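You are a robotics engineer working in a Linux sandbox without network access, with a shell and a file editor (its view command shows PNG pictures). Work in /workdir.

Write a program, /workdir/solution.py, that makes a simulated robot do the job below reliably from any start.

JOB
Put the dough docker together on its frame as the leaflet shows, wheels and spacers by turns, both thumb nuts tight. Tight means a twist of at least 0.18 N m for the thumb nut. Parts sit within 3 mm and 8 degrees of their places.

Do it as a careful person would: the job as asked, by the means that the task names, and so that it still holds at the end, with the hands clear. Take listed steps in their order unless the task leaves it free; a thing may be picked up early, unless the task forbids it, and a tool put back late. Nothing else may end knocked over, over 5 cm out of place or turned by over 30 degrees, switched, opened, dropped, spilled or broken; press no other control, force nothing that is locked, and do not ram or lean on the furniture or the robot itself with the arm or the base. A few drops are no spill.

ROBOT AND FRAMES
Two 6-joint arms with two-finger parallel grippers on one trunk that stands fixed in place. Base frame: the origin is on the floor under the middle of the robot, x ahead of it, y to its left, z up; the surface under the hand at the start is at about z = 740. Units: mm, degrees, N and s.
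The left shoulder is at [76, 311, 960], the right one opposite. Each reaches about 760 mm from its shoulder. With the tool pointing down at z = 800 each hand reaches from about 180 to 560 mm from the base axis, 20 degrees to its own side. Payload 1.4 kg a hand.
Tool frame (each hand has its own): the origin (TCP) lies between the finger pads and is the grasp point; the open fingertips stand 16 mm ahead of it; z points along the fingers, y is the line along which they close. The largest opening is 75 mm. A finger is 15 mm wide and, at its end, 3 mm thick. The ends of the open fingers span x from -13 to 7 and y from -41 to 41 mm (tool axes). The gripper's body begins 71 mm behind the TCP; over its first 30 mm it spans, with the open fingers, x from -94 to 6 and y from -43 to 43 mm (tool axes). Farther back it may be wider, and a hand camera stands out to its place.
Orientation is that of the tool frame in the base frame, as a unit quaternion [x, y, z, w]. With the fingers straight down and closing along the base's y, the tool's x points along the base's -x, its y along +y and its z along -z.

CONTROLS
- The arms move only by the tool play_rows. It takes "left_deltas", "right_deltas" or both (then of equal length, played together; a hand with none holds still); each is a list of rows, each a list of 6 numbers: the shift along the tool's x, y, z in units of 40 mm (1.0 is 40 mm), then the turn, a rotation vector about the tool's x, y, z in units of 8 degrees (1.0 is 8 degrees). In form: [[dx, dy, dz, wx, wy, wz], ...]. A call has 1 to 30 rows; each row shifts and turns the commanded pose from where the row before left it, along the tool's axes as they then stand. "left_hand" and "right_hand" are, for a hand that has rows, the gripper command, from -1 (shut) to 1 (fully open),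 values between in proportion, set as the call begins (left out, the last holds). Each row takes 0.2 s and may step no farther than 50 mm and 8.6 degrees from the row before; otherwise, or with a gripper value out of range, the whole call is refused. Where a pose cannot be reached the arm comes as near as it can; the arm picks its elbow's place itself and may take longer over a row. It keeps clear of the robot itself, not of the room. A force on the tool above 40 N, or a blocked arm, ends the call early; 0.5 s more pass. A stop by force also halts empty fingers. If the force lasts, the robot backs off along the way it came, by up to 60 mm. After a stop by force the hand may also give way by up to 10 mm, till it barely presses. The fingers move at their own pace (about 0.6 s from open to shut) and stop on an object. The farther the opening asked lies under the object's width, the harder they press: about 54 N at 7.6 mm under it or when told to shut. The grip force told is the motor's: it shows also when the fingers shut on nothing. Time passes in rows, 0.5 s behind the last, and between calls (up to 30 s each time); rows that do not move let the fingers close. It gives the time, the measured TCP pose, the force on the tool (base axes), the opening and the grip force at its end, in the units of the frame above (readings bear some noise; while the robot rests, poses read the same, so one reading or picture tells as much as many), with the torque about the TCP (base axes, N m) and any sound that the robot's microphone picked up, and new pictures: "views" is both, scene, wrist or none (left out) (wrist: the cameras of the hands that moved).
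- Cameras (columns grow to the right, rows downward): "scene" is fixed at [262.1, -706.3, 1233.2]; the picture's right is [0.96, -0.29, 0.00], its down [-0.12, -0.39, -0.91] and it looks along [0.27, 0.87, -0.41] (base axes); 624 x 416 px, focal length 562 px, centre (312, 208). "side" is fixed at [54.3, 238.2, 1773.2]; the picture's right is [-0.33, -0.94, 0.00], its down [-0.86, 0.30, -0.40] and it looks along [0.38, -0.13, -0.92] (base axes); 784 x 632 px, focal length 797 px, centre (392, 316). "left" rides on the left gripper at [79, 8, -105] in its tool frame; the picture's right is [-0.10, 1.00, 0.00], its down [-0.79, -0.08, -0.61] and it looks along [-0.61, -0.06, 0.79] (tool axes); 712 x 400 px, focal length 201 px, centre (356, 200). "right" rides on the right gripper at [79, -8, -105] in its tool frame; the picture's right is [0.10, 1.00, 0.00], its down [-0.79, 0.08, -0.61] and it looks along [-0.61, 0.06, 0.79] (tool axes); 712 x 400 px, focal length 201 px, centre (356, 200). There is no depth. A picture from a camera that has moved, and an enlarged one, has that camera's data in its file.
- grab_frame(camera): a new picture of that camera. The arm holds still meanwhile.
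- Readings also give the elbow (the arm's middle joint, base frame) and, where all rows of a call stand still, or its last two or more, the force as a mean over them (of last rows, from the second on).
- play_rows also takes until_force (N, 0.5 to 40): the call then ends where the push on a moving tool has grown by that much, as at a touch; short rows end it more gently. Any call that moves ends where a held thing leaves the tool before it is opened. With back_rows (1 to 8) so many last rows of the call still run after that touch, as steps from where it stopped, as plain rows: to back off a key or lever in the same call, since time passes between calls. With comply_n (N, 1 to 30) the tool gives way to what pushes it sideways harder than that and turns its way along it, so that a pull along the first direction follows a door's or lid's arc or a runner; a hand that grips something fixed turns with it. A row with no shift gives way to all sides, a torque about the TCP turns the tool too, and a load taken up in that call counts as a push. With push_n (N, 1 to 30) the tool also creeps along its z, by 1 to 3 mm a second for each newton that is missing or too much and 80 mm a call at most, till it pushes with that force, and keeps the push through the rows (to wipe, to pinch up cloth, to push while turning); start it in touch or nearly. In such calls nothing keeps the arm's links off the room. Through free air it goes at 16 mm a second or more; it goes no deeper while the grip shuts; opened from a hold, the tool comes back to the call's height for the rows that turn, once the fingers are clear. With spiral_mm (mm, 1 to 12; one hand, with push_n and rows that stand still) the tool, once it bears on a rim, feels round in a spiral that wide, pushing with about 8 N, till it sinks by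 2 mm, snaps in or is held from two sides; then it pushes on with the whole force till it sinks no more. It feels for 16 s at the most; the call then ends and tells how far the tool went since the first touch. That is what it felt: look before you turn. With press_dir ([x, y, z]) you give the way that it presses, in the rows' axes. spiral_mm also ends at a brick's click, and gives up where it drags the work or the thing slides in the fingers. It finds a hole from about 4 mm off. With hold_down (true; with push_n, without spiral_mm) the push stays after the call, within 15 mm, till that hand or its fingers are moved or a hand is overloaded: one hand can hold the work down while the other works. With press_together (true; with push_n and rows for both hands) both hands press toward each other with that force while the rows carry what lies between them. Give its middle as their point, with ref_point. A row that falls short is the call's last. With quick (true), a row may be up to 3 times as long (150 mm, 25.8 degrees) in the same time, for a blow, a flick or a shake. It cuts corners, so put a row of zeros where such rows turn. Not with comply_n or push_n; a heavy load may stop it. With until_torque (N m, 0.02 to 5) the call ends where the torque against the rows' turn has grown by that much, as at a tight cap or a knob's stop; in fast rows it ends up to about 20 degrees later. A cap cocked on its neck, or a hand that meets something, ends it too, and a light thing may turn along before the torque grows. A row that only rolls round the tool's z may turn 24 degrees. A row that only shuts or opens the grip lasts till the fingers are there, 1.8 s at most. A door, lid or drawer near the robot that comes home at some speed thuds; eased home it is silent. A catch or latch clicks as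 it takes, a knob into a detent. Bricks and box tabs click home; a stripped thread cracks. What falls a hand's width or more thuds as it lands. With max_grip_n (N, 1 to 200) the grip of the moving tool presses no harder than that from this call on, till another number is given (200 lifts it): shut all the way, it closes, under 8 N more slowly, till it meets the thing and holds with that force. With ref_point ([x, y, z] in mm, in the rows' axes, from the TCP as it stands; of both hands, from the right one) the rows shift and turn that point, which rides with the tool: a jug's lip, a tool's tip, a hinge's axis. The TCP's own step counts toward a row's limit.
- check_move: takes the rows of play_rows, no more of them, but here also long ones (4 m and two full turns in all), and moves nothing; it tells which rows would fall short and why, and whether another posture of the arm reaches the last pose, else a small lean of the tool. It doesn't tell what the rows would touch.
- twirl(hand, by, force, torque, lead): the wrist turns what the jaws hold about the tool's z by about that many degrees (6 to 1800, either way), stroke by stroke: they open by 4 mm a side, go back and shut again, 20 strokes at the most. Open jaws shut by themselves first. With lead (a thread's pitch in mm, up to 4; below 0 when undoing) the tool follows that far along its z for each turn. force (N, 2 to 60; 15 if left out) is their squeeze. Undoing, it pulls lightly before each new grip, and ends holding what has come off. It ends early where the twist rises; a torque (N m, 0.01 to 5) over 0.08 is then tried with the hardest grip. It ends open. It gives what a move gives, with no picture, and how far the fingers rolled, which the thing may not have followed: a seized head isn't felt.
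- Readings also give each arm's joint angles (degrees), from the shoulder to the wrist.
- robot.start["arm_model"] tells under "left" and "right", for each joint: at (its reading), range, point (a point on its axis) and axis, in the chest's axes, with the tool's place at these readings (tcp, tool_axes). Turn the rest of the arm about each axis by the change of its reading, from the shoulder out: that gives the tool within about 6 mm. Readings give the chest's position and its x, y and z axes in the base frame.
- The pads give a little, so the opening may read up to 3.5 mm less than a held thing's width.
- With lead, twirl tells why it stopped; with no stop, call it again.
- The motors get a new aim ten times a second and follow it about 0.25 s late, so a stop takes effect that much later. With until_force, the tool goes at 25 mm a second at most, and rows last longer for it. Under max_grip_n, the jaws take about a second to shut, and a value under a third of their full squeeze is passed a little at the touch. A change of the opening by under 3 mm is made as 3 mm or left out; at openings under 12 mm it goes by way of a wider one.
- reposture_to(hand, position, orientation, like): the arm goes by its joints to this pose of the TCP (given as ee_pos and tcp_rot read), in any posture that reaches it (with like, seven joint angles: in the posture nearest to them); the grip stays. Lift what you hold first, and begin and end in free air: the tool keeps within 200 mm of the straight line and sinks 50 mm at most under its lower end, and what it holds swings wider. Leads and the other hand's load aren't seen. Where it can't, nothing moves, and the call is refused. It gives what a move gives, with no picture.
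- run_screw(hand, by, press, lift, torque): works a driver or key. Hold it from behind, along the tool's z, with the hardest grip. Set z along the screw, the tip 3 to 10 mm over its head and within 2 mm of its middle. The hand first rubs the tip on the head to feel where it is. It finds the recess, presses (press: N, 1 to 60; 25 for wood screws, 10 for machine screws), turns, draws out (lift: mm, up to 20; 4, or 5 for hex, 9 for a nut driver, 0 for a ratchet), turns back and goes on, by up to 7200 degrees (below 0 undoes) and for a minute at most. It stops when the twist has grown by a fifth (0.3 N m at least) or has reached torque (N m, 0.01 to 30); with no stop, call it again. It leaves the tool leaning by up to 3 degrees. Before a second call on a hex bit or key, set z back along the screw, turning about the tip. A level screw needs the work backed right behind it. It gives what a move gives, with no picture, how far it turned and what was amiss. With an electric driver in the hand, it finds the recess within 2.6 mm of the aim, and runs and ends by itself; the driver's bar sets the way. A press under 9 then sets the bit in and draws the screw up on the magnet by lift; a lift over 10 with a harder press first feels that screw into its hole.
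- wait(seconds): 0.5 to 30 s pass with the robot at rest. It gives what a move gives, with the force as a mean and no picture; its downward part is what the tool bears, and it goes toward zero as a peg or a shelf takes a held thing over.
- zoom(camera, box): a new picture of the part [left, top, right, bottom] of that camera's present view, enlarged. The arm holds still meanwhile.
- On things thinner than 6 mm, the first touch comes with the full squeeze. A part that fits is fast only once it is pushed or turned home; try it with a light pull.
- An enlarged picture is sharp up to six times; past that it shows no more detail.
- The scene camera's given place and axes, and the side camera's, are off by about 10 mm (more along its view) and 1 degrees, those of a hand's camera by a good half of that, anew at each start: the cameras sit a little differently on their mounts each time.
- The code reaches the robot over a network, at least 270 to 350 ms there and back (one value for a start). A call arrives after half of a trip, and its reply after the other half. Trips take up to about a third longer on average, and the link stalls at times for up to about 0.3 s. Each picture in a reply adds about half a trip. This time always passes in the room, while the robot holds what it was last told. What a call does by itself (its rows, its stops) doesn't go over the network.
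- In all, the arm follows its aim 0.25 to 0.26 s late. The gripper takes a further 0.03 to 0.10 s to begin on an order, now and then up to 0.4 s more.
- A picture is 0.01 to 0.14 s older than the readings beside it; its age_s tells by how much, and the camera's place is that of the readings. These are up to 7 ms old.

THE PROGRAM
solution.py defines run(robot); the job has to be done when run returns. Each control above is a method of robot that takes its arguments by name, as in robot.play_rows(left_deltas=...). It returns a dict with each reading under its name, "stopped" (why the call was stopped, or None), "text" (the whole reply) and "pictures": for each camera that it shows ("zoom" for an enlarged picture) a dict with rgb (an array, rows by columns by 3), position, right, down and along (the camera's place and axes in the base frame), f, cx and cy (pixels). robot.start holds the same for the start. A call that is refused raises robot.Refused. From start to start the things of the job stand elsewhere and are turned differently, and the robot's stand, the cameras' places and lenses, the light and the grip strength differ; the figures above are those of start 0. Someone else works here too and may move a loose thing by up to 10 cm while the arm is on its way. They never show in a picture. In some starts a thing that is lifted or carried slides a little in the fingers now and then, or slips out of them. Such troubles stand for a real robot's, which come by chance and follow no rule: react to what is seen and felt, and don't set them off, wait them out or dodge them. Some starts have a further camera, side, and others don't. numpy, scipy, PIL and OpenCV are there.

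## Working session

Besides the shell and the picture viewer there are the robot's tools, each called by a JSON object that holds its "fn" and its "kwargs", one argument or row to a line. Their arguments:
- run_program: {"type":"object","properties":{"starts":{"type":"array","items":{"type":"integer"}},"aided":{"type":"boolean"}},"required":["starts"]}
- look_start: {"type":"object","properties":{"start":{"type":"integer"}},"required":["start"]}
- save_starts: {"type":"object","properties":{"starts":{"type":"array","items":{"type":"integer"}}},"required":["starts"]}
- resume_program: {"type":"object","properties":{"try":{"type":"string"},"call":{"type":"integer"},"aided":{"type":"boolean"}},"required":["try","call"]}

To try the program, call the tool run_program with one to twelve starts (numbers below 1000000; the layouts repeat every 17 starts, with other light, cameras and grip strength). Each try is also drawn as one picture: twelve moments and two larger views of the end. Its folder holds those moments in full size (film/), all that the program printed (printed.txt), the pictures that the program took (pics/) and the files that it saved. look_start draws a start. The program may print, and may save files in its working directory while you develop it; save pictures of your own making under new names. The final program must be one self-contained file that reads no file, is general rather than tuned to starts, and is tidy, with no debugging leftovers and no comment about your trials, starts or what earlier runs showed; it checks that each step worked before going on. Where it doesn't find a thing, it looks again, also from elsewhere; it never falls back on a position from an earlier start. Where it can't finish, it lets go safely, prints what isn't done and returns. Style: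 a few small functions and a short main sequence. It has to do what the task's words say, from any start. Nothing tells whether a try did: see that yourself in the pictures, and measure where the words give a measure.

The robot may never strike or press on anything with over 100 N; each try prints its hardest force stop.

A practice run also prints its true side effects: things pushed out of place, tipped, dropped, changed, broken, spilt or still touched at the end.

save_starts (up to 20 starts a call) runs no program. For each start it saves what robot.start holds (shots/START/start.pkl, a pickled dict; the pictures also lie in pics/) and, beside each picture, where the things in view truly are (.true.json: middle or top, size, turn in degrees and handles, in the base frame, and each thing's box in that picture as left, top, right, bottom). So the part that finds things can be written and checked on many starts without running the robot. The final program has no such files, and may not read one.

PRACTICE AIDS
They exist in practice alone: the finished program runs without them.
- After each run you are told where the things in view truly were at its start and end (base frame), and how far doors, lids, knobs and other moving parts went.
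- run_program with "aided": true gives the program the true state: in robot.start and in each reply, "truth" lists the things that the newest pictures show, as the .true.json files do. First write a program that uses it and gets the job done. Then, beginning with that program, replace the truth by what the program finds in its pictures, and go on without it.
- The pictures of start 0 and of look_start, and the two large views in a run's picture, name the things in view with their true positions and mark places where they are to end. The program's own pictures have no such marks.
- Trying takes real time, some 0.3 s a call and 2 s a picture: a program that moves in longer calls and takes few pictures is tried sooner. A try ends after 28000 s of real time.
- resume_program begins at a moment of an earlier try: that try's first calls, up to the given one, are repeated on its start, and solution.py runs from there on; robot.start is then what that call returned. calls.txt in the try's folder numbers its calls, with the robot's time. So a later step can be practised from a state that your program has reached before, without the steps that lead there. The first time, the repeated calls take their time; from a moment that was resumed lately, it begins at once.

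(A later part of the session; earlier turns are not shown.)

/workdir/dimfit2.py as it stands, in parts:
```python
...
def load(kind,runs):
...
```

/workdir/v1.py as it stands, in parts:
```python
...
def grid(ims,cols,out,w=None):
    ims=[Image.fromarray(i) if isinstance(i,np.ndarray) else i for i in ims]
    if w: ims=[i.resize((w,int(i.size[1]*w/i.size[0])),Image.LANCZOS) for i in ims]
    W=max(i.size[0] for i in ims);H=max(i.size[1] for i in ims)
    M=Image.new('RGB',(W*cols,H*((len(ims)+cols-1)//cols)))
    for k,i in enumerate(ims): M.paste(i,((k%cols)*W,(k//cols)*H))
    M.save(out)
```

```bash
cd /workdir && cat dimfit3.py t5.py t6.py explib.py exp8.py; cat dump.py; python3 dump.py | head -240
```

```text
from solution import *
from v1 import grid
def refine(model,d,items,free,n=8,ts=.02):
    for it in range(n):
        H=np.eye(len(free))*0.5;g=np.zeros(len(free));reach=max(3,7-it)
        for item in items:
            p,T=item[:2]
            T,sh,_=fit(model,p,T,[10,10,10,ts,ts,.3],(reach+2,reach,3));item[1]=T;item[2]=sh
            eye=inv(T)[:3,3];o=model(eye);u,nn=contour(p,T,o);off,w=find_edges(p,u,nn,o[:,9:],reach);w=w*p.inside(u,4)/(1+(off/(reach/3))**2)**2
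            J=[]
            for k in free:
                d[k]+=1e-4;o2=model(eye);d[k]-=1e-4
                J.append(((contour(p,T,o2)[0]-u)*nn).sum(1)/1e-4 if len(o2)==len(o) else 0*off)
            for k in range(6):
                x=np.zeros(6);x[k]=1e-4;J.append(((contour(p,T@untwist(x),o)[0]-u)*nn).sum(1)/1e-4)
            J=np.clip(np.array(J).T,-1e3,1e3);A=J.T@(J*w[:,None])+np.diag(np.r_[np.zeros(len(free)),np.array([.01,.01,.01,1/ts**2,1/ts**2,.01])]);b=J.T@(w*off);m=len(free)
            K=A[:m,m:]@inv(A[m:,m:]);H+=A[:m,:m]-K@A[m:,:m];g+=b[:m]-K@b[m:]
        for k,v in zip(free,np.linalg.solve(H,g)):d[k]+=v
    print({k:round(float(v),2) for k,v in d.items()},'share',np.round([i[2] for i in items],2))
def drum2(radius, half, eye, tone, inner=None, n=48, bevel=0.0):
    rows = []
    for s in (-1, 1):
        rim, lip = circle(s * (half - bevel) * Z, radius, tone, n), circle(s * half * Z, radius - bevel, tone, n)
        rim[:, 8] = lip[:, 8] = s
        view = eye - rim[:, :3]
        side, slope, face = (view[:, :2] * rim[:, 6:8]).sum(1) > 0, (view * rim[:, 6:9]).sum(1) > 0, s * eye[2] > half
        rows += [rim[side != slope], lip[slope != face]]
        if face and inner is not None:
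            rows.append(np.c_[lip[slope & (side | (bevel > 0.5)), :9], np.tile(inner, ((slope & (side | (bevel > 0.5))).sum(), 1))])
    return np.vstack(rows)
from dimfit3 import *
d=dict(r=14.0,half=5.5,bev=.8,d=.69,c=.29,e=0.,boss=8,low=9.1,hole=4.23)
def nut(eye):
    k=np.maximum(0, np.cos(np.arange(96) * 30 * DEG) + d['c'])
    lobes = d['r'] - d['d']*k-d['e']*k*k
    boss = np.vstack([drum(d['boss'], d['low'], eye, WOOD),flanks(-d['low']*Z,-5.5*Z,d['boss'],eye,WOOD,0.5)])
    boss = boss[boss[:, 2] < 0]
    return np.vstack([drum2(lobes, d['half'], eye, DARK,ANY, 96,d['bev']),
                      clear_of(Solid((13.3, 5.3)), boss, eye) if eye[2] > -5.5 else boss,
                      bore(0, d['hole'], d['half'] if eye[2] > 0 else d['low'], eye, ANY)])
items=[];chk=[]
for r in('009_start11','010_start7','010_start11','010_start16'):
    for e in pickle.load(open(f'runs/{r}/log.pkl','rb')):
        if e['name'] in('n0','n1','n2','h0','h2','k03n','k05n','k08n','k11n'):items.append([revive(e['pic']),e['T'],0,e])
for it in items:
    it[1]=max((fit(nut,it[0],it[1]@pose(rot(k*DEG*Z)),[3,3,3,.03,.03,.3],(9,5,3,3))[:2] for k in(0,15,30)),key=lambda x:x[1])[0]
refine(nut,d,items,'half bev d c e boss low hole'.split(),10)
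grid([draw(it[0],it[1],nut,2)[::-1,::-1].copy()[100:700,300:1100] for it in items[::2][:9]],3,'a.png',640)
for r in('010_start7','010_start11','010_start16'):
    L={e['name']:e for e in pickle.load(open(f'runs/{r}/log.pkl','rb'))};out=[]
    for k in range(26):
        e,s=L[f'h{k}'],L[f's{k}'];p=revive(e['pic']);tr,tilt=e['truth']
        if tr[2]<0 or tilt:continue
        T,sh=max((fit(nut,p,e['T']@pose(rot(k*DEG*Z)),[3,3,3,.03,.03,.3],(9,5,3,3))[:2] for k in(0,15,30)),key=lambda x:x[1])
        est=e['A'].T@(at(p.pose@T,[0,0,-9.1])-at(s['pic']['pose']@s['T'],[0,POST_Y,STUD_TOP]));out.append(np.r_[est-tr,e['est']-tr,sh])
    print(r,len(out),np.median(out,0),np.std(out,0))
from dimfit3 import *
d=dict(r=9.5,half=6,bev=.3,hole=4.43)
def spacer(eye):
    return np.vstack([drum2(d['r'], d['half'], eye, GREEN, ANY, 64,d['bev']), flanks(-5.3 * Z, 5.3 * Z, d['r'], eye, GREEN, 0.9),bore(0, d['hole'], d['half'], eye, DARK)])
w=dict(hub=17,half=6,bev=.3,hole=4.41,r0=3.15,r1=1.68,tip=25.83)
def wheel(eye):
    spikes = []
    for out in rot(np.outer(range(10), 36 * DEG * Z)) @ X:
        view = unit(w['tip'] * out - eye)
        side = unit(np.cross(view, out))
        end = np.cross(side, view)
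        tip = w['tip'] * out + w['r1'] * end
        spikes += [flanks(18.5 * out, w['tip'] * out, (w['r0'],w['r1']), eye, LIGHT, 1.4),
                   line(tip - 0.3 * side, tip + 0.3 * side, end, LIGHT)]
    hub = drum2(w['hub'], w['half'], eye, ANY, ANY, 90,w['bev'])
    return np.vstack([clear_of(Solid((17, 6)), np.vstack(spikes), eye), hub,
                      bore(0, w['hole'], w['half'], eye, DARK)])
ims=[]
for word,model,dd,free in(('spacer',spacer,d,'half bev hole'),('wheel',wheel,w,'half bev hole r0 r1 tip')):
    items=[]
    for r in('008_start1','008_start13'):
        for e in pickle.load(open(f'runs/{r}/log.pkl','rb')):
            if e['name'] in[word+k for k in('0','1','2','3','u0','u3')]:items.append([revive(e['pic']),e['T'],0,e])
    refine(model,dd,items,free.split(),10)
    ims+=[draw(it[0],it[1],model,2)[::-1,::-1].copy()[100:700,300:1100] for it in [items[i] for i in (1,2,3,7,8,9)]]
grid(ims,3,'a.png',640)
PICS=[]
def locate(arm,model,P,doubt,size,phases=(0,),name=None,sig=(.05,.05,.3),p=None):
    p=p or arm.look(corners(pose(p=P[:3,3]),[size+doubt,size+doubt,10]));best=(-1,None)
    for ph in phases:
        T=inv(p.pose)@P@(pose(rot(ph*DEG*Z)) if np.isscalar(ph) else ph)
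        T=slide(model,p,T,p.f*doubt/T[2,3])
        for rs in((20,14,9),(9,5,3,3)):T,sh,_=fit(model,p,T,[8,8,8,*sig],rs)
        if sh>=best[0]:best=(sh,T)
    if name:save(draw(p,best[1],model)[::-1,::-1].copy(),name);PICS.append(dict(name=name,pic=keep(p),T=best[1]))
    return p.pose@best[1],best[0]
def low_corner(t): return 5*np.sin(t)+13.5*np.cos(t)
def frame_outline(eye): return np.vstack([nest_outline(eye),stud_outline(eye,ROD_Y),stud_outline(eye,POST_Y)])
def local_nest(arm,nest,name=None,model=frame_outline):
    p=arm.look(corners(shifted(nest,90*Z),[10,35,25]))
    T,sh,_=fit(model,p,inv(p.pose)@nest,[3,3,3,.006,.006,.006],(12,9,7,5,3,3))
    if name:save(draw(p,T,model)[::-1,::-1].copy(),name);PICS.append(dict(name=name,pic=keep(p),T=T))
    return p.pose@T,sh
def ft(a): return np.array(a.reply[a.side+'_ft_force']),np.array(a.reply[a.side+'_wrist_torque']),a.reply['stopped'],[l for l in a.reply['text'].split('\n') if 'sound' in l.lower()]
class Spy:
    def __init__(s,r): s.r=r;s.start=r.start;s.Refused=r.Refused;s.last=None
    def __getattr__(s,k):
        def f(**kw):
            x=getattr(s.r,k)(**kw)
            if x.get('truth'):s.last=x
            return x
        return f
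def run(robot):
    robot=Spy(robot)
    F=np.array(truth(robot,'frame')[0]['centre'])
    l,a=arms=[Arm(robot,h) for h in('left','right')]
    for b in arms:park(b)
    nest=calibrate([a],pose(p=[F[0],F[1],759]));dump_state(arms,nest);off=nest[:3,3]-np.r_[F[:2],759]
    t=38*DEG;model=nut_outline
    c=min((np.array(x['centre']) for x in truth(robot,'nut')),key=lambda c:norm(c-[300,-50,746]))+off+2*Z
    az=a.azimuth(c);a.swing(pointing(c+[0,0,170],az,t),opening=42);a.move(pointing(c+[0,0,50],az,t))
    P,sh=locate(a,model,pose(p=c),15,15,(0,15,30),'n0');DBG('nut',P[:3,3],sh)
    if sh<.5:
        DBG('moved');return
    grasp=lambda P:pointing(P[:3,3]+rot(az*Z)@[-6,0,low_corner(t)-6],az,t)
    G=grasp(P);a.move(shifted(G,20*Z));a.move(shifted(G,10*Z))
    P,sh=locate(a,model,P,5,15,name='n1');DBG('nut',P[:3,3],sh)
    G=grasp(P);a.move(G,mm=3);DBG('miss',a.miss)
    a.grip(0,6,max_grip_n=25);DBG('width',a.opening,a.reply['right_grasp_force'])
    held=inv(a.pose)@P;a.move(shifted(a.pose,40*Z),mm=15)
    W,sh=locate(a,model,a.pose@held,5,15,(0,15,30),'n2',(.1,.1,.3));DBG('in hand',sh,W[:3,3]-(a.pose@held)[:3,3],np.degrees(turn_onto((a.pose@held)[:3,2],W[:3,2])),a.opening)
    held=inv(a.pose)@W;a.move(shifted(a.pose,130*Z))
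    y=POST_Y;tip=at(nest,[0,y,STUD_TOP]);az=a.azimuth(tip)
    R=pointing(tip,az,t)@held;R=turned(R,turn_onto(R[:3,2],Z),R[:3,3]);A=rot(az*Z)
    goal=lambda up,d=np.zeros(3):pose(R[:3,:3],tip+A@d+[0,0,9.1+up])@inv(held)
    e=lambda:A.T@((a.pose@held)[:3,3]-tip-9.1*Z)
    def tr():
        try:
            n=min((np.array(x['centre']) for x in truth(robot,'nut',robot.last)),key=lambda c:norm(c-tip));f=truth(robot,'frame',robot.last)[0]
            return A.T@(n-np.array(f['centre'])-[0,y,56.5+7.3]),f['tilt']
        except Exception as x:return np.full(3,np.nan),0
    a.swing(goal(30));a.move(goal(14));rng=np.random.default_rng(int(F[0]+F[1]+c[0]))
    for k in range(26):
        d=np.r_[rng.normal(0,.7,2),0]
        a.move(goal(8,d));a.move(goal(2.5,d),mm=3)
        N,sh0=local_nest(a,nest,f's{k}');new=at(N,[0,y,STUD_TOP]);t0=tr()
        W,sh=locate(a,model,a.pose@held,3,15,name=f'h{k}');dh=A.T@(W[:3,3]-(a.pose@held)[:3,3]);held=inv(a.pose)@W
        dt=A.T@(new-tip);tip=new;e0=e();PICS[-1].update(truth=t0,A=A,est=e0,tool=a.pose)
        a.move(shifted(a.goal,-(e0[2]+5)*Z),mm=1.5,free=False);e1=e()
        p=a.look(corners(shifted(nest,90*Z),[10,35,25]));t1=tr();PICS.append(dict(name=f'd{k}',pic=keep(p),truth=t1))
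        if k<4:fixed_zoom(robot,'scene',tip,30,f'z{k}')
        DBG(k,'sh',sh0,sh,'dtip',dt,'dheld',dh,'est',e0,'true',t0[0],'-> est',e1,'true',*t1,'IN' if e1[2]<-2.3 else '')
        a.move(shifted(a.pose,14*Z),mm=3)
    a.move(shifted(a.pose,70*Z),mm=10);pickle.dump(PICS,open('log.pkl','wb'))
import json,glob,pickle
for s in range(17):
    seen={}
    for f in sorted(glob.glob(f'shots/{s}/pics/*.true.json')):
        for t in json.load(open(f))['things']:
            seen[(t['name'],tuple(t.get('centre',t.get('top',[]))))]=t
    print('--- start',s)
    for k in sorted(seen):
        t=seen[k]
        if any(w in t['name'] for w in ['wheel','spacer','docker','plate','nut']):
            print('  ',t['name'],t.get('centre'),t['size'],'yaw',t['yaw'],'tilt',t['tilt'],t['foot_top_z'], {k:v for k,v in t.items() if k not in ('name','centre','size','yaw','tilt','foot_top_z','box')} or '')
    print('   other:',sorted(set(k[0] for k in seen if not any(w in k[0] for w in ['wheel','spacer','docker','plate','nut']))))
--- start 0
   docker handle [624.0, 320.0, 761.0] [128.0, 23.0, 89.0] yaw 126.0 tilt 87 [747.0, 775.0] 
   dough docker frame [507.0, 40.0, 810.0] [78.0, 26.0, 112.0] yaw -90.0 tilt 0 [754.0, 866.0] 
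   side plate [487.0, 370.0, 761.0] [78.0, 26.0, 5.0] yaw -90.0 tilt 0 [759.0, 764.0] 
   spacer ring [390.0, 78.0, 746.0] [19.0, 18.0, 12.0] yaw 87.0 tilt 0 [740.0, 752.0] 
   spacer ring [390.0, 405.0, 746.0] [19.0, 18.0, 12.0] yaw -1.0 tilt 0 [740.0, 752.0] 
   spacer ring [580.0, 465.0, 746.0] [19.0, 18.0, 12.0] yaw -176.0 tilt 0 [740.0, 752.0] 
   spiked wheel [292.0, -45.0, 746.0] [55.0, 53.0, 12.0] yaw -132.0 tilt 0 [740.0, 752.0] 
   spiked wheel [419.0, -145.0, 746.0] [55.0, 53.0, 12.0] yaw -114.0 tilt 0 [740.0, 752.0] 
   spiked wheel [590.0, -178.0, 746.0] [55.0, 53.0, 12.0] yaw 177.0 tilt 0 [740.0, 752.0] 
   spiked wheel [594.0, -71.0, 746.0] [55.0, 53.0, 12.0] yaw 95.0 tilt 0 [740.0, 752.0] 
   thumb nut [340.0, 148.0, 747.0] [28.0, 27.0, 15.0] yaw -34.0 tilt 0 [740.0, 755.0] 
   thumb nut [501.0, 156.0, 753.0] [28.0, 27.0, 15.0] yaw 176.0 tilt 90 [734.0, 772.0] 
   other: ['black olive', 'mozzarella slice', 'mushroom cap']
--- start 1
   docker handle [526.0, 334.0, 763.0] [128.0, 23.0, 89.0] yaw -111.0 tilt 90 [738.0, 788.0] 
   dough docker frame [507.0, -60.0, 810.0] [78.0, 26.0, 112.0] yaw -90.0 tilt 0 [754.0, 866.0] 
   side plate [391.0, 314.0, 761.0] [78.0, 26.0, 5.0] yaw -102.0 tilt 0 [759.0, 764.0] 
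   spacer ring [304.0, -47.0, 746.0] [19.0, 18.0, 12.0] yaw 149.0 tilt 0 [740.0, 752.0] 
   spacer ring [433.0, -5.0, 746.0] [19.0, 18.0, 12.0] yaw 70.0 tilt 0 [740.0, 752.0] 
   spacer ring [624.0, 259.0, 746.0] [19.0, 18.0, 12.0] yaw 94.0 tilt 0 [740.0, 752.0] 
   spiked wheel [381.0, -155.0, 746.0] [55.0, 53.0, 12.0] yaw 104.0 tilt 0 [740.0, 752.0] 
   spiked wheel [477.0, -257.0, 746.0] [55.0, 53.0, 12.0] yaw 18.0 tilt 0 [740.0, 752.0] 
   spiked wheel [563.0, -255.0, 746.0] [55.0, 53.0, 12.0] yaw 71.0 tilt 0 [740.0, 752.0] 
   spiked wheel [629.0, -4.0, 746.0] [55.0, 53.0, 12.0] yaw 73.0 tilt 0 [740.0, 752.0] 
   thumb nut [320.0, 237.0, 752.0] [28.0, 27.0, 15.0] yaw -128.0 tilt 45 [733.0, 771.0] 
   thumb nut [434.0, 254.0, 757.0] [28.0, 27.0, 15.0] yaw 144.0 tilt 0 [750.0, 765.0] 
   other: ['black olive', 'mozzarella slice', 'parts board']
--- start 2
   docker handle [382.0, 111.0, 751.0] [128.0, 23.0, 89.0] yaw 93.0 tilt 87 [738.0, 765.0] 
   dough docker frame [507.0, -60.0, 810.0] [78.0, 26.0, 112.0] yaw -90.0 tilt 0 [754.0, 866.0] 
   side plate [511.0, 289.0, 761.0] [78.0, 26.0, 5.0] yaw -95.0 tilt 0 [759.0, 764.0] 
   spacer ring [400.0, -190.0, 746.0] [19.0, 18.0, 12.0] yaw -151.0 tilt 0 [740.0, 752.0] 
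   spacer ring [513.0, -270.0, 746.0] [19.0, 18.0, 12.0] yaw -109.0 tilt 0 [740.0, 752.0] 
   spacer ring [604.0, 17.0, 746.0] [19.0, 18.0, 12.0] yaw 113.0 tilt 0 [740.0, 752.0] 
   spiked wheel [378.0, -121.0, 746.0] [55.0, 53.0, 12.0] yaw 34.0 tilt 0 [740.0, 752.0] 
   spiked wheel [432.0, -298.0, 746.0] [55.0, 53.0, 12.0] yaw -140.0 tilt 0 [740.0, 752.0] 
   spiked wheel [597.0, -309.0, 746.0] [55.0, 53.0, 12.0] yaw -87.0 tilt 0 [740.0, 752.0] 
   spiked wheel [636.0, -166.0, 746.0] [55.0, 53.0, 12.0] yaw 154.0 tilt 0 [740.0, 752.0] 
   thumb nut [348.0, 297.0, 747.0] [28.0, 27.0, 15.0] yaw -174.0 tilt 0 [740.0, 755.0] 
   thumb nut [557.0, 214.0, 757.0] [28.0, 27.0, 15.0] yaw -159.0 tilt 0 [750.0, 765.0] 
   other: ['black olive', 'mozzarella slice', 'parts board']
--- start 3
   docker handle [637.0, 100.0, 751.0] [128.0, 23.0, 89.0] yaw 65.0 tilt 87 [738.0, 765.0] 
   dough docker frame [507.0, -60.0, 810.0] [78.0, 26.0, 112.0] yaw -90.0 tilt 0 [754.0, 866.0] 
   side plate [501.0, 283.0, 761.0] [78.0, 26.0, 5.0] yaw -99.0 tilt 0 [759.0, 764.0] 
   spacer ring [419.0, 16.0, 746.0] [19.0, 18.0, 12.0] yaw 146.0 tilt 0 [740.0, 752.0] 
   spacer ring [615.0, -182.0, 746.0] [19.0, 18.0, 12.0] yaw 146.0 tilt 0 [740.0, 752.0] 
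   spacer ring [639.0, -227.0, 746.0] [19.0, 18.0, 12.0] yaw -132.0 tilt 0 [740.0, 752.0] 
   spiked wheel [331.0, -166.0, 746.0] [55.0, 53.0, 12.0] yaw 169.0 tilt 0 [740.0, 752.0] 
   spiked wheel [412.0, -171.0, 746.0] [55.0, 53.0, 12.0] yaw 179.0 tilt 0 [740.0, 752.0] 
   spiked wheel [535.0, -211.0, 746.0] [55.0, 53.0, 12.0] yaw 5.0 tilt 0 [740.0, 752.0] 
   spiked wheel [597.0, -295.0, 746.0] [55.0, 53.0, 12.0] yaw -73.0 tilt 0 [740.0, 752.0] 
   thumb nut [364.0, 242.0, 747.0] [28.0, 27.0, 15.0] yaw -34.0 tilt 0 [740.0, 755.0] 
   thumb nut [520.0, 204.0, 757.0] [28.0, 27.0, 15.0] yaw 159.0 tilt 0 [750.0, 765.0] 
   other: ['black olive', 'mozzarella slice', 'parts board']
--- start 4
   docker handle [610.0, 356.0, 758.0] [128.0, 23.0, 89.0] yaw 26.0 tilt 76 [729.0, 787.0] 
   dough docker frame [557.0, -60.0, 810.0] [78.0, 26.0, 112.0] yaw -90.0 tilt 0 [754.0, 866.0] 
   side plate [511.0, 302.0, 761.0] [78.0, 26.0, 5.0] yaw -97.0 tilt 0 [759.0, 764.0] 
   spacer ring [391.0, -4.0, 746.0] [19.0, 18.0, 12.0] yaw 166.0 tilt 0 [740.0, 752.0] 
   spacer ring [427.0, -53.0, 746.0] [19.0, 18.0, 12.0] yaw 103.0 tilt 0 [740.0, 752.0] 
   spacer ring [477.0, -61.0, 746.0] [19.0, 18.0, 12.0] yaw -40.0 tilt 0 [740.0, 752.0] 
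   spiked wheel [428.0, -165.0, 746.0] [55.0, 53.0, 12.0] yaw -108.0 tilt 0 [740.0, 752.0] 
   spiked wheel [536.0, -289.0, 746.0] [55.0, 53.0, 12.0] yaw 178.0 tilt 0 [740.0, 752.0] 
   spiked wheel [684.0, -203.0, 746.0] [55.0, 53.0, 12.0] yaw -2.0 tilt 0 [740.0, 752.0] 
   spiked wheel [686.0, -309.0, 746.0] [55.0, 53.0, 12.0] yaw 177.0 tilt 0 [740.0, 752.0] 
   thumb nut [450.0, 151.0, 753.0] [28.0, 27.0, 15.0] yaw 44.0 tilt 51 [734.0, 771.0] 
   thumb nut [518.0, 99.0, 747.0] [28.0, 27.0, 15.0] yaw -107.0 tilt 0 [740.0, 755.0] 
   other: ['parts board']
--- start 5
   docker handle [464.0, 178.0, 761.0] [128.0, 23.0, 89.0] yaw 140.0 tilt 81 [743.0, 780.0] 
   dough docker frame [507.0, -60.0, 810.0] [78.0, 26.0, 112.0] yaw -90.0 tilt 0 [754.0, 866.0] 
   side plate [508.0, 317.0, 761.0] [78.0, 26.0, 5.0] yaw -99.0 tilt 0 [759.0, 764.0] 
   spacer ring [357.0, 136.0, 746.0] [19.0, 18.0, 12.0] yaw -63.0 tilt 0 [740.0, 752.0] 
   spacer ring [506.0, -227.0, 746.0] [19.0, 18.0, 12.0] yaw -54.0 tilt 0 [740.0, 752.0] 
   spacer ring [657.0, -149.0, 746.0] [19.0, 18.0, 12.0] yaw 22.0 tilt 0 [740.0, 752.0] 
   spiked wheel [321.0, -226.0, 746.0] [55.0, 53.0, 12.0] yaw 145.0 tilt 0 [740.0, 752.0] 
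   spiked wheel [361.0, -49.0, 746.0] [55.0, 53.0, 12.0] yaw 100.0 tilt 0 [740.0, 752.0] 
   spiked wheel [573.0, -205.0, 746.0] [55.0, 53.0, 12.0] yaw 100.0 tilt 0 [740.0, 752.0] 
   spiked wheel [658.0, -295.0, 746.0] [55.0, 53.0, 12.0] yaw 96.0 tilt 0 [740.0, 752.0] 
   thumb nut [541.0, 86.0, 747.0] [28.0, 27.0, 15.0] yaw -148.0 tilt 0 [740.0, 755.0] 
   thumb nut [599.0, 27.0, 747.0] [28.0, 27.0, 15.0] yaw -73.0 tilt 0 [740.0, 755.0] 
   other: ['black olive', 'mozzarella slice', 'mushroom cap']
--- start 6
   docker handle [510.0, 246.0, 761.0] [128.0, 23.0, 89.0] yaw 64.0 tilt 87 [747.0, 775.0] 
   dough docker frame [507.0, -60.0, 810.0] [78.0, 26.0, 112.0] yaw -90.0 tilt 0 [754.0, 866.0] 
   side plate [464.0, 263.0, 761.0] [78.0, 26.0, 5.0] yaw -90.0 tilt 0 [759.0, 764.0] 
   spacer ring [416.0, -68.0, 746.0] [19.0, 18.0, 12.0] yaw -25.0 tilt 0 [740.0, 752.0] 
   spacer ring [569.0, -7.0, 746.0] [19.0, 18.0, 12.0] yaw -107.0 tilt 0 [740.0, 752.0] 
   spacer ring [679.0, -55.0, 746.0] [19.0, 18.0, 12.0] yaw 174.0 tilt 0 [740.0, 752.0] 
   spiked wheel [323.0, -268.0, 746.0] [55.0, 53.0, 12.0] yaw -116.0 tilt 0 [740.0, 752.0] 
   spiked wheel [404.0, -139.0, 746.0] [55.0, 53.0, 12.0] yaw 17.0 tilt 0 [740.0, 752.0] 
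   spiked wheel [522.0, -273.0, 746.0] [55.0, 53.0, 12.0] yaw 124.0 tilt 0 [740.0, 752.0] 
   spiked wheel [636.0, -130.0, 746.0] [55.0, 53.0, 12.0] yaw -119.0 tilt 0 [740.0, 752.0] 
   thumb nut [432.0, 68.0, 747.0] [28.0, 27.0, 15.0] yaw 65.0 tilt 0 [740.0, 755.0] 
   thumb nut [492.0, 168.0, 757.0] [28.0, 27.0, 15.0] yaw -96.0 tilt 0 [750.0, 765.0] 
   other: ['black olive', 'mozzarella slice', 'parts board']
--- start 7
   docker handle [570.0, 326.0, 761.0] [128.0, 23.0, 89.0] yaw 14.0 tilt 87 [747.0, 775.0] 
   dough docker frame [507.0, -60.0, 810.0] [78.0, 26.0, 112.0] yaw -90.0 tilt 0 [754.0, 866.0] 
   side plate [430.0, 326.0, 761.0] [78.0, 26.0, 5.0] yaw -90.0 tilt 0 [759.0, 764.0] 
   spacer ring [354.0, 138.0, 746.0] [19.0, 18.0, 12.0] yaw -153.0 tilt 0 [740.0, 752.0] 
   spacer ring [406.0, 17.0, 746.0] [19.0, 18.0, 12.0] yaw 134.0 tilt 0 [740.0, 752.0] 
   spacer ring [509.0, 103.0, 746.0] [19.0, 18.0, 12.0] yaw 147.0 tilt 0 [740.0, 752.0] 
   spiked wheel [349.0, -296.0, 746.0] [55.0, 53.0, 12.0] yaw 124.0 tilt 0 [740.0, 752.0] 
   spiked wheel [367.0, -127.0, 746.0] [55.0, 53.0, 12.0] yaw -43.0 tilt 0 [740.0, 752.0] 
   spiked wheel [450.0, -247.0, 746.0] [55.0, 53.0, 12.0] yaw 158.0 tilt 0 [740.0, 752.0] 
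   spiked wheel [609.0, -175.0, 746.0] [55.0, 53.0, 12.0] yaw 36.0 tilt 0 [740.0, 752.0] 
   thumb nut [414.0, 66.0, 747.0] [28.0, 27.0, 15.0] yaw 50.0 tilt 0 [740.0, 755.0] 
   thumb nut [616.0, -62.0, 747.0] [28.0, 27.0, 15.0] yaw -125.0 tilt 0 [740.0, 755.0] 
   other: ['black olive', 'mozzarella slice', 'parts board']
--- start 8
   docker handle [362.0, 160.0, 761.0] [128.0, 23.0, 89.0] yaw 179.0 tilt 84 [746.0, 777.0] 
   dough docker frame [507.0, -60.0, 810.0] [78.0, 26.0, 112.0] yaw -90.0 tilt 0 [754.0, 866.0] 
   side plate [366.0, 285.0, 761.0] [78.0, 26.0, 5.0] yaw -91.0 tilt 0 [759.0, 764.0] 
   spacer ring [417.0, 63.0, 746.0] [19.0, 18.0, 12.0] yaw 108.0 tilt 0 [740.0, 752.0] 
   spacer ring [446.0, -88.0, 746.0] [19.0, 18.0, 12.0] yaw -117.0 tilt 0 [740.0, 752.0] 
   spacer ring [641.0, 250.0, 746.0] [19.0, 18.0, 12.0] yaw -155.0 tilt 0 [740.0, 752.0] 
   spiked wheel [360.0, -81.0, 746.0] [55.0, 53.0, 12.0] yaw 14.0 tilt 0 [740.0, 752.0] 
   spiked wheel [423.0, -210.0, 746.0] [55.0, 53.0, 12.0] yaw -129.0 tilt 0 [740.0, 752.0] 
   spiked wheel [548.0, -274.0, 746.0] [55.0, 53.0, 12.0] yaw -44.0 tilt 0 [740.0, 752.0] 
   spiked wheel [613.0, -19.0, 746.0] [55.0, 53.0, 12.0] yaw 45.0 tilt 0 [740.0, 752.0] 
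   thumb nut [381.0, 202.0, 757.0] [28.0, 27.0, 15.0] yaw 158.0 tilt 0 [750.0, 765.0] 
   thumb nut [414.0, 254.0, 757.0] [28.0, 27.0, 15.0] yaw 104.0 tilt 0 [750.0, 765.0] 
   other: ['black olive', 'mozzarella slice', 'parts board']
--- start 9
   docker handle [689.0, 10.0, 751.0] [128.0, 23.0, 89.0] yaw 92.0 tilt 87 [738.0, 765.0] 
   dough docker frame [557.0, -10.0, 810.0] [78.0, 26.0, 112.0] yaw -90.0 tilt 0 [754.0, 866.0] 
   side plate [524.0, 307.0, 761.0] [78.0, 26.0, 5.0] yaw -87.0 tilt 0 [759.0, 764.0] 
   spacer ring [589.0, 441.0, 746.0] [19.0, 18.0, 12.0] yaw 177.0 tilt 0 [740.0, 752.0] 
   spacer ring [685.0, 111.0, 746.0] [19.0, 18.0, 12.0] yaw -82.0 tilt 0 [740.0, 752.0] 
   spacer ring [765.0, 206.0, 746.0] [19.0, 18.0, 12.0] yaw -82.0 tilt 0 [740.0, 752.0] 
   spiked wheel [340.0, -190.0, 746.0] [55.0, 53.0, 12.0] yaw 133.0 tilt 0 [740.0, 752.0] 
   spiked wheel [414.0, -96.0, 746.0] [55.0, 53.0, 12.0] yaw 27.0 tilt 0 [740.0, 752.0] 
   spiked wheel [536.0, -155.0, 746.0] [55.0, 53.0, 12.0] yaw 96.0 tilt 0 [740.0, 752.0] 
   spiked wheel [551.0, -236.0, 746.0] [55.0, 53.0, 12.0] yaw -62.0 tilt 0 [740.0, 752.0] 
   thumb nut [475.0, 204.0, 753.0] [28.0, 27.0, 15.0] yaw -128.0 tilt 56 [733.0, 773.0] 
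   thumb nut [568.0, 224.0, 757.0] [28.0, 27.0, 15.0] yaw -113.0 tilt 0 [750.0, 765.0] 
   other: ['black olive', 'mozzarella slice', 'parts board']
--- start 10
   docker handle [591.0, 90.0, 760.0] [128.0, 23.0, 89.0] yaw 58.0 tilt 90 [738.0, 782.0] 
   dough docker frame [507.0, -60.0, 810.0] [78.0, 26.0, 112.0] yaw -90.0 tilt 0 [754.0, 866.0] 
   side plate [528.0, 262.0, 761.0] [78.0, 26.0, 5.0] yaw -98.0 tilt 0 [759.0, 764.0] 
   spacer ring [289.0, 212.0, 746.0] [19.0, 18.0, 12.0] yaw 174.0 tilt 0 [740.0, 752.0] 
   spacer ring [580.0, 347.0, 746.0] [19.0, 18.0, 12.0] yaw -32.0 tilt 0 [740.0, 752.0] 
   spacer ring [616.0, 31.0, 746.0] [19.0, 18.0, 12.0] yaw -141.0 tilt 0 [740.0, 752.0] 
   spiked wheel [373.0, -129.0, 746.0] [55.0, 53.0, 12.0] yaw 169.0 tilt 0 [740.0, 752.0] 
   spiked wheel [460.0, -261.0, 746.0] [55.0, 53.0, 12.0] yaw 114.0 tilt 0 [740.0, 752.0] 
   spiked wheel [574.0, -245.0, 746.0] [55.0, 53.0, 12.0] yaw 30.0 tilt 0 [740.0, 752.0] 
   spiked wheel [636.0, -103.0, 746.0] [55.0, 53.0, 12.0] yaw 80.0 tilt 0 [740.0, 752.0] 
   thumb nut [355.0, 187.0, 747.0] [28.0, 27.0, 15.0] yaw -46.0 tilt 0 [740.0, 755.0] 
   thumb nut [542.0, 164.0, 757.0] [28.0, 27.0, 15.0] yaw -5.0 tilt 0 [750.0, 765.0] 
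   other: ['black olive', 'mozzarella slice', 'mushroom cap']
--- start 11
   docker handle [570.0, 364.0, 760.0] [128.0, 23.0, 89.0] yaw -100.0 tilt 90 [738.0, 782.0] 
   dough docker frame [557.0, -10.0, 810.0] [78.0, 26.0, 112.0] yaw -90.0 tilt 0 [754.0, 866.0] 
   side plate [503.0, 302.0, 761.0] [78.0, 26.0, 5.0] yaw -89.0 tilt 0 [759.0, 764.0] 
   spacer ring [438.0, -23.0, 746.0] [19.0, 18.0, 12.0] yaw -55.0 tilt 0 [740.0, 752.0] 
   spacer ring [462.0, 40.0, 746.0] [19.0, 18.0, 12.0] yaw -131.0 tilt 0 [740.0, 752.0] 
   spacer ring [704.0, 179.0, 746.0] [19.0, 18.0, 12.0] yaw 107.0 tilt 0 [740.0, 752.0] 
   spiked wheel [374.0, -254.0, 746.0] [55.0, 53.0, 12.0] yaw 86.0 tilt 0 [740.0, 752.0] 
   spiked wheel [515.0, -138.0, 746.0] [55.0, 53.0, 12.0] yaw -106.0 tilt 0 [740.0, 752.0] 
   spiked wheel [566.0, -246.0, 746.0] [55.0, 53.0, 12.0] yaw 171.0 tilt 0 [740.0, 752.0] 
   spiked wheel [629.0, -149.0, 746.0] [55.0, 53.0, 12.0] yaw -62.0 tilt 0 [740.0, 752.0] 
   thumb nut [388.0, -8.0, 747.0] [28.0, 27.0, 15.0] yaw -22.0 tilt 0 [740.0, 755.0] 
   thumb nut [507.0, 177.0, 757.0] [28.0, 27.0, 15.0] yaw 61.0 tilt 0 [750.0, 765.0] 
   other: ['black olive', 'mozzarella slice', 'parts board']
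--- start 12
   docker handle [350.0, 179.0, 751.0] [128.0, 23.0, 89.0] yaw -43.0 tilt 87 [738.0, 765.0] 
   dough docker frame [507.0, 40.0, 810.0] [78.0, 26.0, 112.0] yaw -90.0 tilt 0 [754.0, 866.0] 
   side plate [523.0, 363.0, 761.0] [78.0, 26.0, 5.0] yaw -99.0 tilt 0 [759.0, 764.0] 
   spacer ring [444.0, 74.0, 746.0] [19.0, 18.0, 12.0] yaw 67.0 tilt 0 [740.0, 752.0] 
   spacer ring [477.0, -96.0, 746.0] [19.0, 18.0, 12.0] yaw 42.0 tilt 0 [740.0, 752.0] 
   spacer ring [606.0, 52.0, 746.0] [19.0, 18.0, 12.0] yaw 109.0 tilt 0 [740.0, 752.0] 
   spiked wheel [357.0, -35.0, 746.0] [55.0, 53.0, 12.0] yaw -158.0 tilt 0 [740.0, 752.0] 
   spiked wheel [401.0, -159.0, 746.0] [55.0, 53.0, 12.0] yaw -111.0 tilt 0 [740.0, 752.0] 
   spiked wheel [618.0, -62.0, 746.0] [55.0, 53.0, 12.0] yaw 175.0 tilt 0 [740.0, 752.0] 
   spiked wheel [740.0, -158.0, 746.0] [55.0, 53.0, 12.0] yaw 101.0 tilt 0 [740.0, 752.0] 
   thumb nut [395.0, 343.0, 747.0] [28.0, 27.0, 15.0] yaw 18.0 tilt 0 [740.0, 755.0] 
   thumb nut [577.0, 218.0, 757.0] [28.0, 27.0, 15.0] yaw 150.0 tilt 0 [750.0, 765.0] 
   other: ['black olive', 'mozzarella slice', 'mushroom cap']
--- start 13
   docker handle [647.0, 93.0, 755.0] [128.0, 23.0, 89.0] yaw 57.0 tilt 79 [731.0, 778.0] 
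   dough docker frame [507.0, -60.0, 810.0] [78.0, 26.0, 112.0] yaw -90.0 tilt 0 [754.0, 866.0] 
   side plate [479.0, 274.0, 761.0] [78.0, 26.0, 5.0] yaw -89.0 tilt 0 [759.0, 764.0] 
   spacer ring [435.0, -28.0, 746.0] [19.0, 18.0, 12.0] yaw 176.0 tilt 0 [740.0, 752.0] 
   spacer ring [523.0, 383.0, 746.0] [19.0, 18.0, 12.0] yaw -99.0 tilt 0 [740.0, 752.0] 
   spacer ring [634.0, 28.0, 746.0] [19.0, 18.0, 12.0] yaw -44.0 tilt 0 [740.0, 752.0] 
   spiked wheel [402.0, -178.0, 746.0] [55.0, 53.0, 12.0] yaw -32.0 tilt 0 [740.0, 752.0] 
   spiked wheel [531.0, -294.0, 746.0] [55.0, 53.0, 12.0] yaw 91.0 tilt 0 [740.0, 752.0] 
   spiked wheel [568.0, -199.0, 746.0] [55.0, 53.0, 12.0] yaw 14.0 tilt 0 [740.0, 752.0] 
   spiked wheel [605.0, -85.0, 746.0] [55.0, 53.0, 12.0] yaw -175.0 tilt 0 [740.0, 752.0] 
   thumb nut [413.0, 67.0, 747.0] [28.0, 27.0, 15.0] yaw -131.0 tilt 0 [740.0, 755.0] 
   thumb nut [535.0, 146.0, 757.0] [28.0, 27.0, 15.0] yaw -92.0 tilt 0 [750.0, 765.0] 
   other: ['black olive', 'mozzarella slice', 'parts board']
--- start 14
   docker handle [447.0, -1.0, 751.0] [128.0, 23.0, 89.0] yaw -95.0 tilt 87 [738.0, 765.0] 
   dough docker frame [507.0, -60.0, 810.0] [78.0, 26.0, 112.0] yaw -90.0 tilt 0 [754.0, 866.0] 
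   side plate [524.0, 290.0, 761.0] [78.0, 26.0, 5.0] yaw -93.0 tilt 0 [759.0, 764.0] 
   spacer ring [342.0, 114.0, 746.0] [19.0, 18.0, 12.0] yaw -157.0 tilt 0 [740.0, 752.0] 
   spacer ring [424.0, 12.0, 746.0] [19.0, 18.0, 12.0] yaw 45.0 tilt 0 [740.0, 752.0] 
   spacer ring [593.0, -210.0, 746.0] [19.0, 18.0, 12.0] yaw -81.0 tilt 0 [740.0, 752.0] 
   spiked wheel [418.0, -282.0, 746.0] [55.0, 53.0, 12.0] yaw -90.0 tilt 0 [740.0, 752.0] 
   spiked wheel [472.0, -190.0, 746.0] [55.0, 53.0, 12.0] yaw 58.0 tilt 0 [740.0, 752.0] 
   spiked wheel [589.0, -289.0, 746.0] [55.0, 53.0, 12.0] yaw 159.0 tilt 0 [740.0, 752.0] 
   spiked wheel [621.0, -124.0, 746.0] [55.0, 53.0, 12.0] yaw 121.0 tilt 0 [740.0, 752.0] 
   thumb nut [323.0, 274.0, 747.0] [28.0, 27.0, 15.0] yaw 120.0 tilt 0 [740.0, 755.0] 
   thumb nut [572.0, 253.0, 757.0] [28.0, 27.0, 15.0] yaw 55.0 tilt 0 [750.0, 765.0] 
   other: ['mozzarella slice', 'mushroom cap', 'parts board']
--- start 15
   docker handle [634.0, -46.0, 760.0] [128.0, 23.0, 89.0] yaw -85.0 tilt 90 [738.0, 783.0] 
   dough docker frame [507.0, -60.0, 810.0] [78.0, 26.0, 112.0] yaw -90.0 tilt 0 [754.0, 866.0] 
   side plate [364.0, 307.0, 761.0] [78.0, 26.0, 5.0] yaw -93.0 tilt 0 [759.0, 764.0] 
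   spacer ring [522.0, 72.0, 746.0] [19.0, 18.0, 12.0] yaw -177.0 tilt 0 [740.0, 752.0] 
   spacer ring [555.0, -200.0, 746.0] [19.0, 18.0, 12.0] yaw -178.0 tilt 0 [740.0, 752.0] 
   spacer ring [636.0, -74.0, 746.0] [19.0, 18.0, 12.0] yaw -141.0 tilt 0 [740.0, 752.0] 
   spiked wheel [450.0, -184.0, 746.0] [55.0, 53.0, 12.0] yaw 123.0 tilt 0 [740.0, 752.0] 
   spiked wheel [456.0, -271.0, 746.0] [55.0, 53.0, 12.0] yaw 107.0 tilt 0 [740.0, 752.0] 
   spiked wheel [580.0, -264.0, 746.0] [55.0, 53.0, 12.0] yaw 3.0 tilt 0 [740.0, 752.0] 
   spiked wheel [636.0, -182.0, 746.0] [55.0, 53.0, 12.0] yaw -110.0 tilt 0 [740.0, 752.0] 
   thumb nut [389.0, 70.0, 747.0] [28.0, 27.0, 15.0] yaw -52.0 tilt 0 [740.0, 755.0] 
   thumb nut [441.0, 115.0, 747.0] [28.0, 27.0, 15.0] yaw -179.0 tilt 0 [740.0, 755.0] 
   other: ['black olive', 'mozzarella slice', 'parts board']
--- start 16
   docker handle [602.0, 28.0, 751.0] [128.0, 23.0, 89.0] yaw 95.0 tilt 87 [738.0, 765.0] 
   dough docker frame [507.0, -60.0, 810.0] [78.0, 26.0, 112.0] yaw -90.0 tilt 0 [754.0, 866.0] 
   side plate [391.0, 230.0, 761.0] [78.0, 26.0, 5.0] yaw -88.0 tilt 0 [759.0, 764.0] 
   spacer ring [586.0, -8.0, 746.0] [19.0, 18.0, 12.0] yaw -153.0 tilt 0 [740.0, 752.0] 
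   spacer ring [590.0, 181.0, 746.0] [19.0, 18.0, 12.0] yaw 129.0 tilt 0 [740.0, 752.0] 
   spacer ring [608.0, 328.0, 746.0] [19.0, 18.0, 12.0] yaw -133.0 tilt 0 [740.0, 752.0] 
   spiked wheel [332.0, -243.0, 746.0] [55.0, 53.0, 12.0] yaw 19.0 tilt 0 [740.0, 752.0] 
   spiked wheel [385.0, -140.0, 746.0] [55.0, 53.0, 12.0] yaw 175.0 tilt 0 [740.0, 752.0] 
   spiked wheel [528.0, -229.0, 746.0] [55.0, 53.0, 12.0] yaw 151.0 tilt 0 [740.0, 752.0] 
   spiked wheel [624.0, -135.0, 746.0] [55.0, 53.0, 12.0] yaw -34.0 tilt 0 [740.0, 752.0] 
   thumb nut [363.0, -68.0, 747.0] [28.0, 27.0, 15.0] yaw -152.0 tilt 0 [740.0, 755.0] 
   thumb nut [507.0, 40.0, 749.0] [28.0, 27.0, 15.0] yaw -176.0 tilt 14 [738.0, 760.0] 
   other: ['black olive', 'mozzarella slice', 'parts board']
```

View /workdir/start0/pics/000_scene.png

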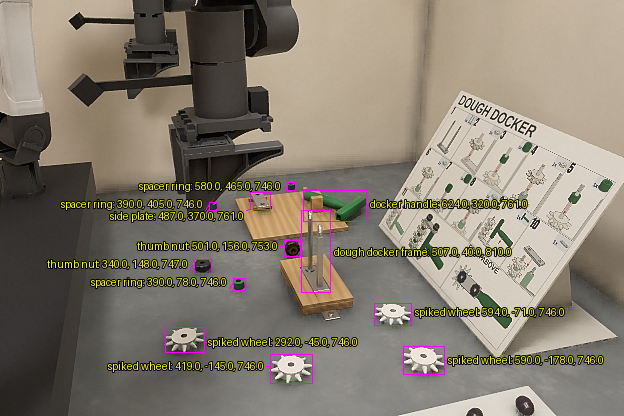

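```bash
cd /workdir && cat exp5.py; cat v1.py mont.py t7.py; ls runs runs/007_start0 runs/007_start0/* | head -120
```

```text
def run(robot):
    F=np.array(truth(robot,'frame')[0]['centre'])
    arms=[Arm(robot,h) for h in('left','right')]
    for a in arms:park(a)
    nest=calibrate(arms,pose(p=[F[0]+10,F[1]-10,759]))
    dump_state(arms,nest);off=nest[:3,3]-np.r_[F[:2],759];DBG('off',off,np.degrees(bearing(nest[:3,0])))
    things={(t['name'],tuple(t['centre'])):t for t in robot.start['truth'] if any(w in t['name'] for w in('wheel','spacer','nut','handle','side plate'))}
    log=[]
    for a in arms:
        sg=np.sign(a.base[1])
        for az,r,z,tilt in((10,250,1030,0),(10,440,1000,20),(-32,440,1000,20),(-35,250,1030,0)):
            az=az*sg*DEG;a.swing(pointing(a.base+rot(az*Z)@[r,0,z],az,tilt*DEG),opening=75)
            log.append(dict(kind='survey',side=a.side,pic=keep(a.look())))
        for t in sorted(things.values(),key=lambda t:t['centre'][1]):
            c=np.array(t['centre'])+off
            if min(arms,key=lambda b:norm((c-b.base)[:2])) is not a:continue
            az=a.azimuth(c);r=norm((c-a.base)[:2]);big=max(t['size'])/2*1.1+8
            for back,up,tilt in((70,135,12),(35,60,35)):
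                if 'spacer' not in t['name'] and 'nut' not in t['name'] and up<100 and np.random.rand()<0:continue
                G=pointing(c+rot(az*Z)@[-back,0,up],az,tilt*DEG)
                while a.room(G)<0.05: G=shifted(turned(G,-2*DEG*np.cross(Z,rot(az*Z)@X),G[:3,3]),rot(az*Z)@[-5,0,1])
                near=min(norm(np.cross(nest[:3,3]-G[:3,3],rot(az*Z)@X)[2:]),999)<95 and (G[:3,3]-nest[:3,3])@(rot(az*Z)@X)>-70
                if near:G=shifted(G,[0,0,max(0,905-G[2,3])])
                if up>100:
                    a.move(shifted(a.pose,[0,0,max(0,915-a.pose[2,3])]));a.swing(shifted(G,[0,0,max(0,915-G[2,3])]))
                a.move(G)
                log.append(dict(kind='near',side=a.side,thing=t,guess=c,pic=keep(a.look(corners(pose(p=c),[big,big,12]))),tool=a.pose))
        a.move(shifted(a.pose,[0,0,max(0,915-a.pose[2,3])]));park(a)
    pickle.dump(log,open('log.pkl','wb'))
import pickle,numpy as np
from PIL import Image
def grid(ims,cols,out,w=None):
    ims=[Image.fromarray(i) if isinstance(i,np.ndarray) else i for i in ims]
    if w: ims=[i.resize((w,int(i.size[1]*w/i.size[0])),Image.LANCZOS) for i in ims]
    W=max(i.size[0] for i in ims);H=max(i.size[1] for i in ims)
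    M=Image.new('RGB',(W*cols,H*((len(ims)+cols-1)//cols)))
    for k,i in enumerate(ims): M.paste(i,((k%cols)*W,(k//cols)*H))
    M.save(out)
import sys
from PIL import Image
def mont(files,out,cols=2,w=None):
    ims=[Image.open(f).convert('RGB') for f in files]
    if w: ims=[i.resize((w,int(i.size[1]*w/i.size[0]))) for i in ims]
    W=max(i.size[0] for i in ims);H=max(i.size[1] for i in ims)
    rows=(len(ims)+cols-1)//cols
    M=Image.new('RGB',(W*cols,H*rows))
    for k,i in enumerate(ims): M.paste(i,((k%cols)*W,(k//cols)*H))
    M.save(out)
if __name__=='__main__':
    mont(sys.argv[4:],sys.argv[1],int(sys.argv[2]),int(sys.argv[3]) or None)
from solution import *
from v1 import grid
ims=[]
for s,k,c in ((9,1,(577,260)),(13,0,(530,226)),(1,0,(430,255))):
    L=[e for e in pickle.load(open(f'runs/007_start{s}/log.pkl','rb')) if e['kind']=='survey']
    p=revive(L[k]['pic'])
    g=np.arange(-130,130,.4);P=np.stack([c[0]-g[:,None]+0*g,c[1]-g+0*g[:,None],750+0*g+0*g[:,None]],-1)
    im=p.sample(p.project(apply(inv(p.pose),P.reshape(-1,3))).reshape(len(g),len(g),2)).astype(np.uint8)
    for i in range(25,650,50):cv2.line(im,(i,0),(i,8),(255,255,0));cv2.line(im,(0,i),(8,i),(255,255,0))
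    ims.append(im);print(p.pose[:3,3]-[*c,750])
grid(ims,3,'a.png',650)
ims=[]
for s in (9,13,1,0):
    ims+=[e['pic']['rgb'][::-1,::-1].copy() for e in pickle.load(open(f'runs/007_start{s}/log.pkl','rb')) if e['kind']=='near' and 'plate' in e['thing']['name']]
grid(ims[:6],3,'b.png',650)
runs/007_start0/calls.txt
runs/007_start0/film.png
runs/007_start0/log.pkl
runs/007_start0/printed.txt
runs/007_start0/solution.py
runs/007_start0/state.pkl

runs:
002_start4
003_start0
004_start0
004_start11
004_start2
004_start7
005_start11
005_start2
006_start0
006_start5
007_start0
007_start1
007_start13
007_start9
008_start1
008_start13
009_start11
009_start7
010_start11
010_start16
010_start7
011_start11
011_start7

runs/007_start0:
calls.txt
film
film.png
log.pkl
pics
printed.txt
solution.py
state.pkl

runs/007_start0/film:
00_0s.png
01_13s.png
02_29s.png
03_41s.png
04_57s.png
05_74s.png
06_85s.png
07_101s.png
08_113s.png
09_127s.png
10_151s.png
11_163s.png

runs/007_start0/pics:
000_left.json
000_left.png
000_right.json
000_right.png
000_scene.json
000_scene.png
000_side.json
000_side.png
005_zoom.json
005_zoom.png
006_zoom.json
006_zoom.png
008_zoom.json
008_zoom.png
011_zoom.json
011_zoom.png
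013_zoom.json
013_zoom.png
016_zoom.json
016_zoom.png
018_zoom.json
018_zoom.png
020_zoom.json
020_zoom.png
025_zoom.json
025_zoom.png
026_zoom.json
026_zoom.png
028_zoom.json
028_zoom.png
031_zoom.json
031_zoom.png
033_zoom.json
033_zoom.png
035_zoom.json
035_zoom.png
038_zoom.json
038_zoom.png
040_zoom.json
040_zoom.png
044_left.json
044_left.png
046_left.json
046_left.png
049_left.json
049_left.png
051_left.json
051_left.png
056_zoom.json
056_zoom.png
058_zoom.json
058_zoom.png
063_zoom.json
063_zoom.png
066_zoom.json
066_zoom.png
070_zoom.json
070_zoom.png
073_zoom.json
073_zoom.png
078_zoom.json
078_zoom.png
080_zoom.json
```

```bash
cd /workdir && cat > t8.py <<'EOF'
from solution import *
from v1 import grid
import sys
s=sys.argv[1]
L=[e for e in pickle.load(open(f'runs/007_start{s}/log.pkl','rb')) if e['kind']=='survey']
grid([e['pic']['rgb'][::-1,::-1].copy() for e in L],2,'a.png',712)
for e in L: print(e['side'],e['pic']['pose'][:3,3],e['pic']['pose'][:3,2],e['pic']['f'])
EOF
python3 t8.py 9
```

```text
left [ 225.22  333.49 1137.71] [ 0.61  0.05 -0.79] 201.1
left [ 382.51  362.2  1074.89] [ 0.83  0.09 -0.55] 201.1
left [ 341.52  129.74 1075.01] [ 0.69 -0.49 -0.54] 201.1
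left [ 205.63  205.31 1136.35] [ 0.47 -0.39 -0.8 ] 201.1
right [ 228.15 -336.99 1140.82] [ 0.61 -0.05 -0.79] 201.1
right [ 382.45 -363.97 1079.08] [ 0.84 -0.09 -0.54] 201.1
right [ 346.58 -132.16 1078.36] [ 0.69  0.49 -0.53] 201.1
right [ 205.27 -206.95 1139.54] [ 0.46  0.39 -0.79] 201.1
```

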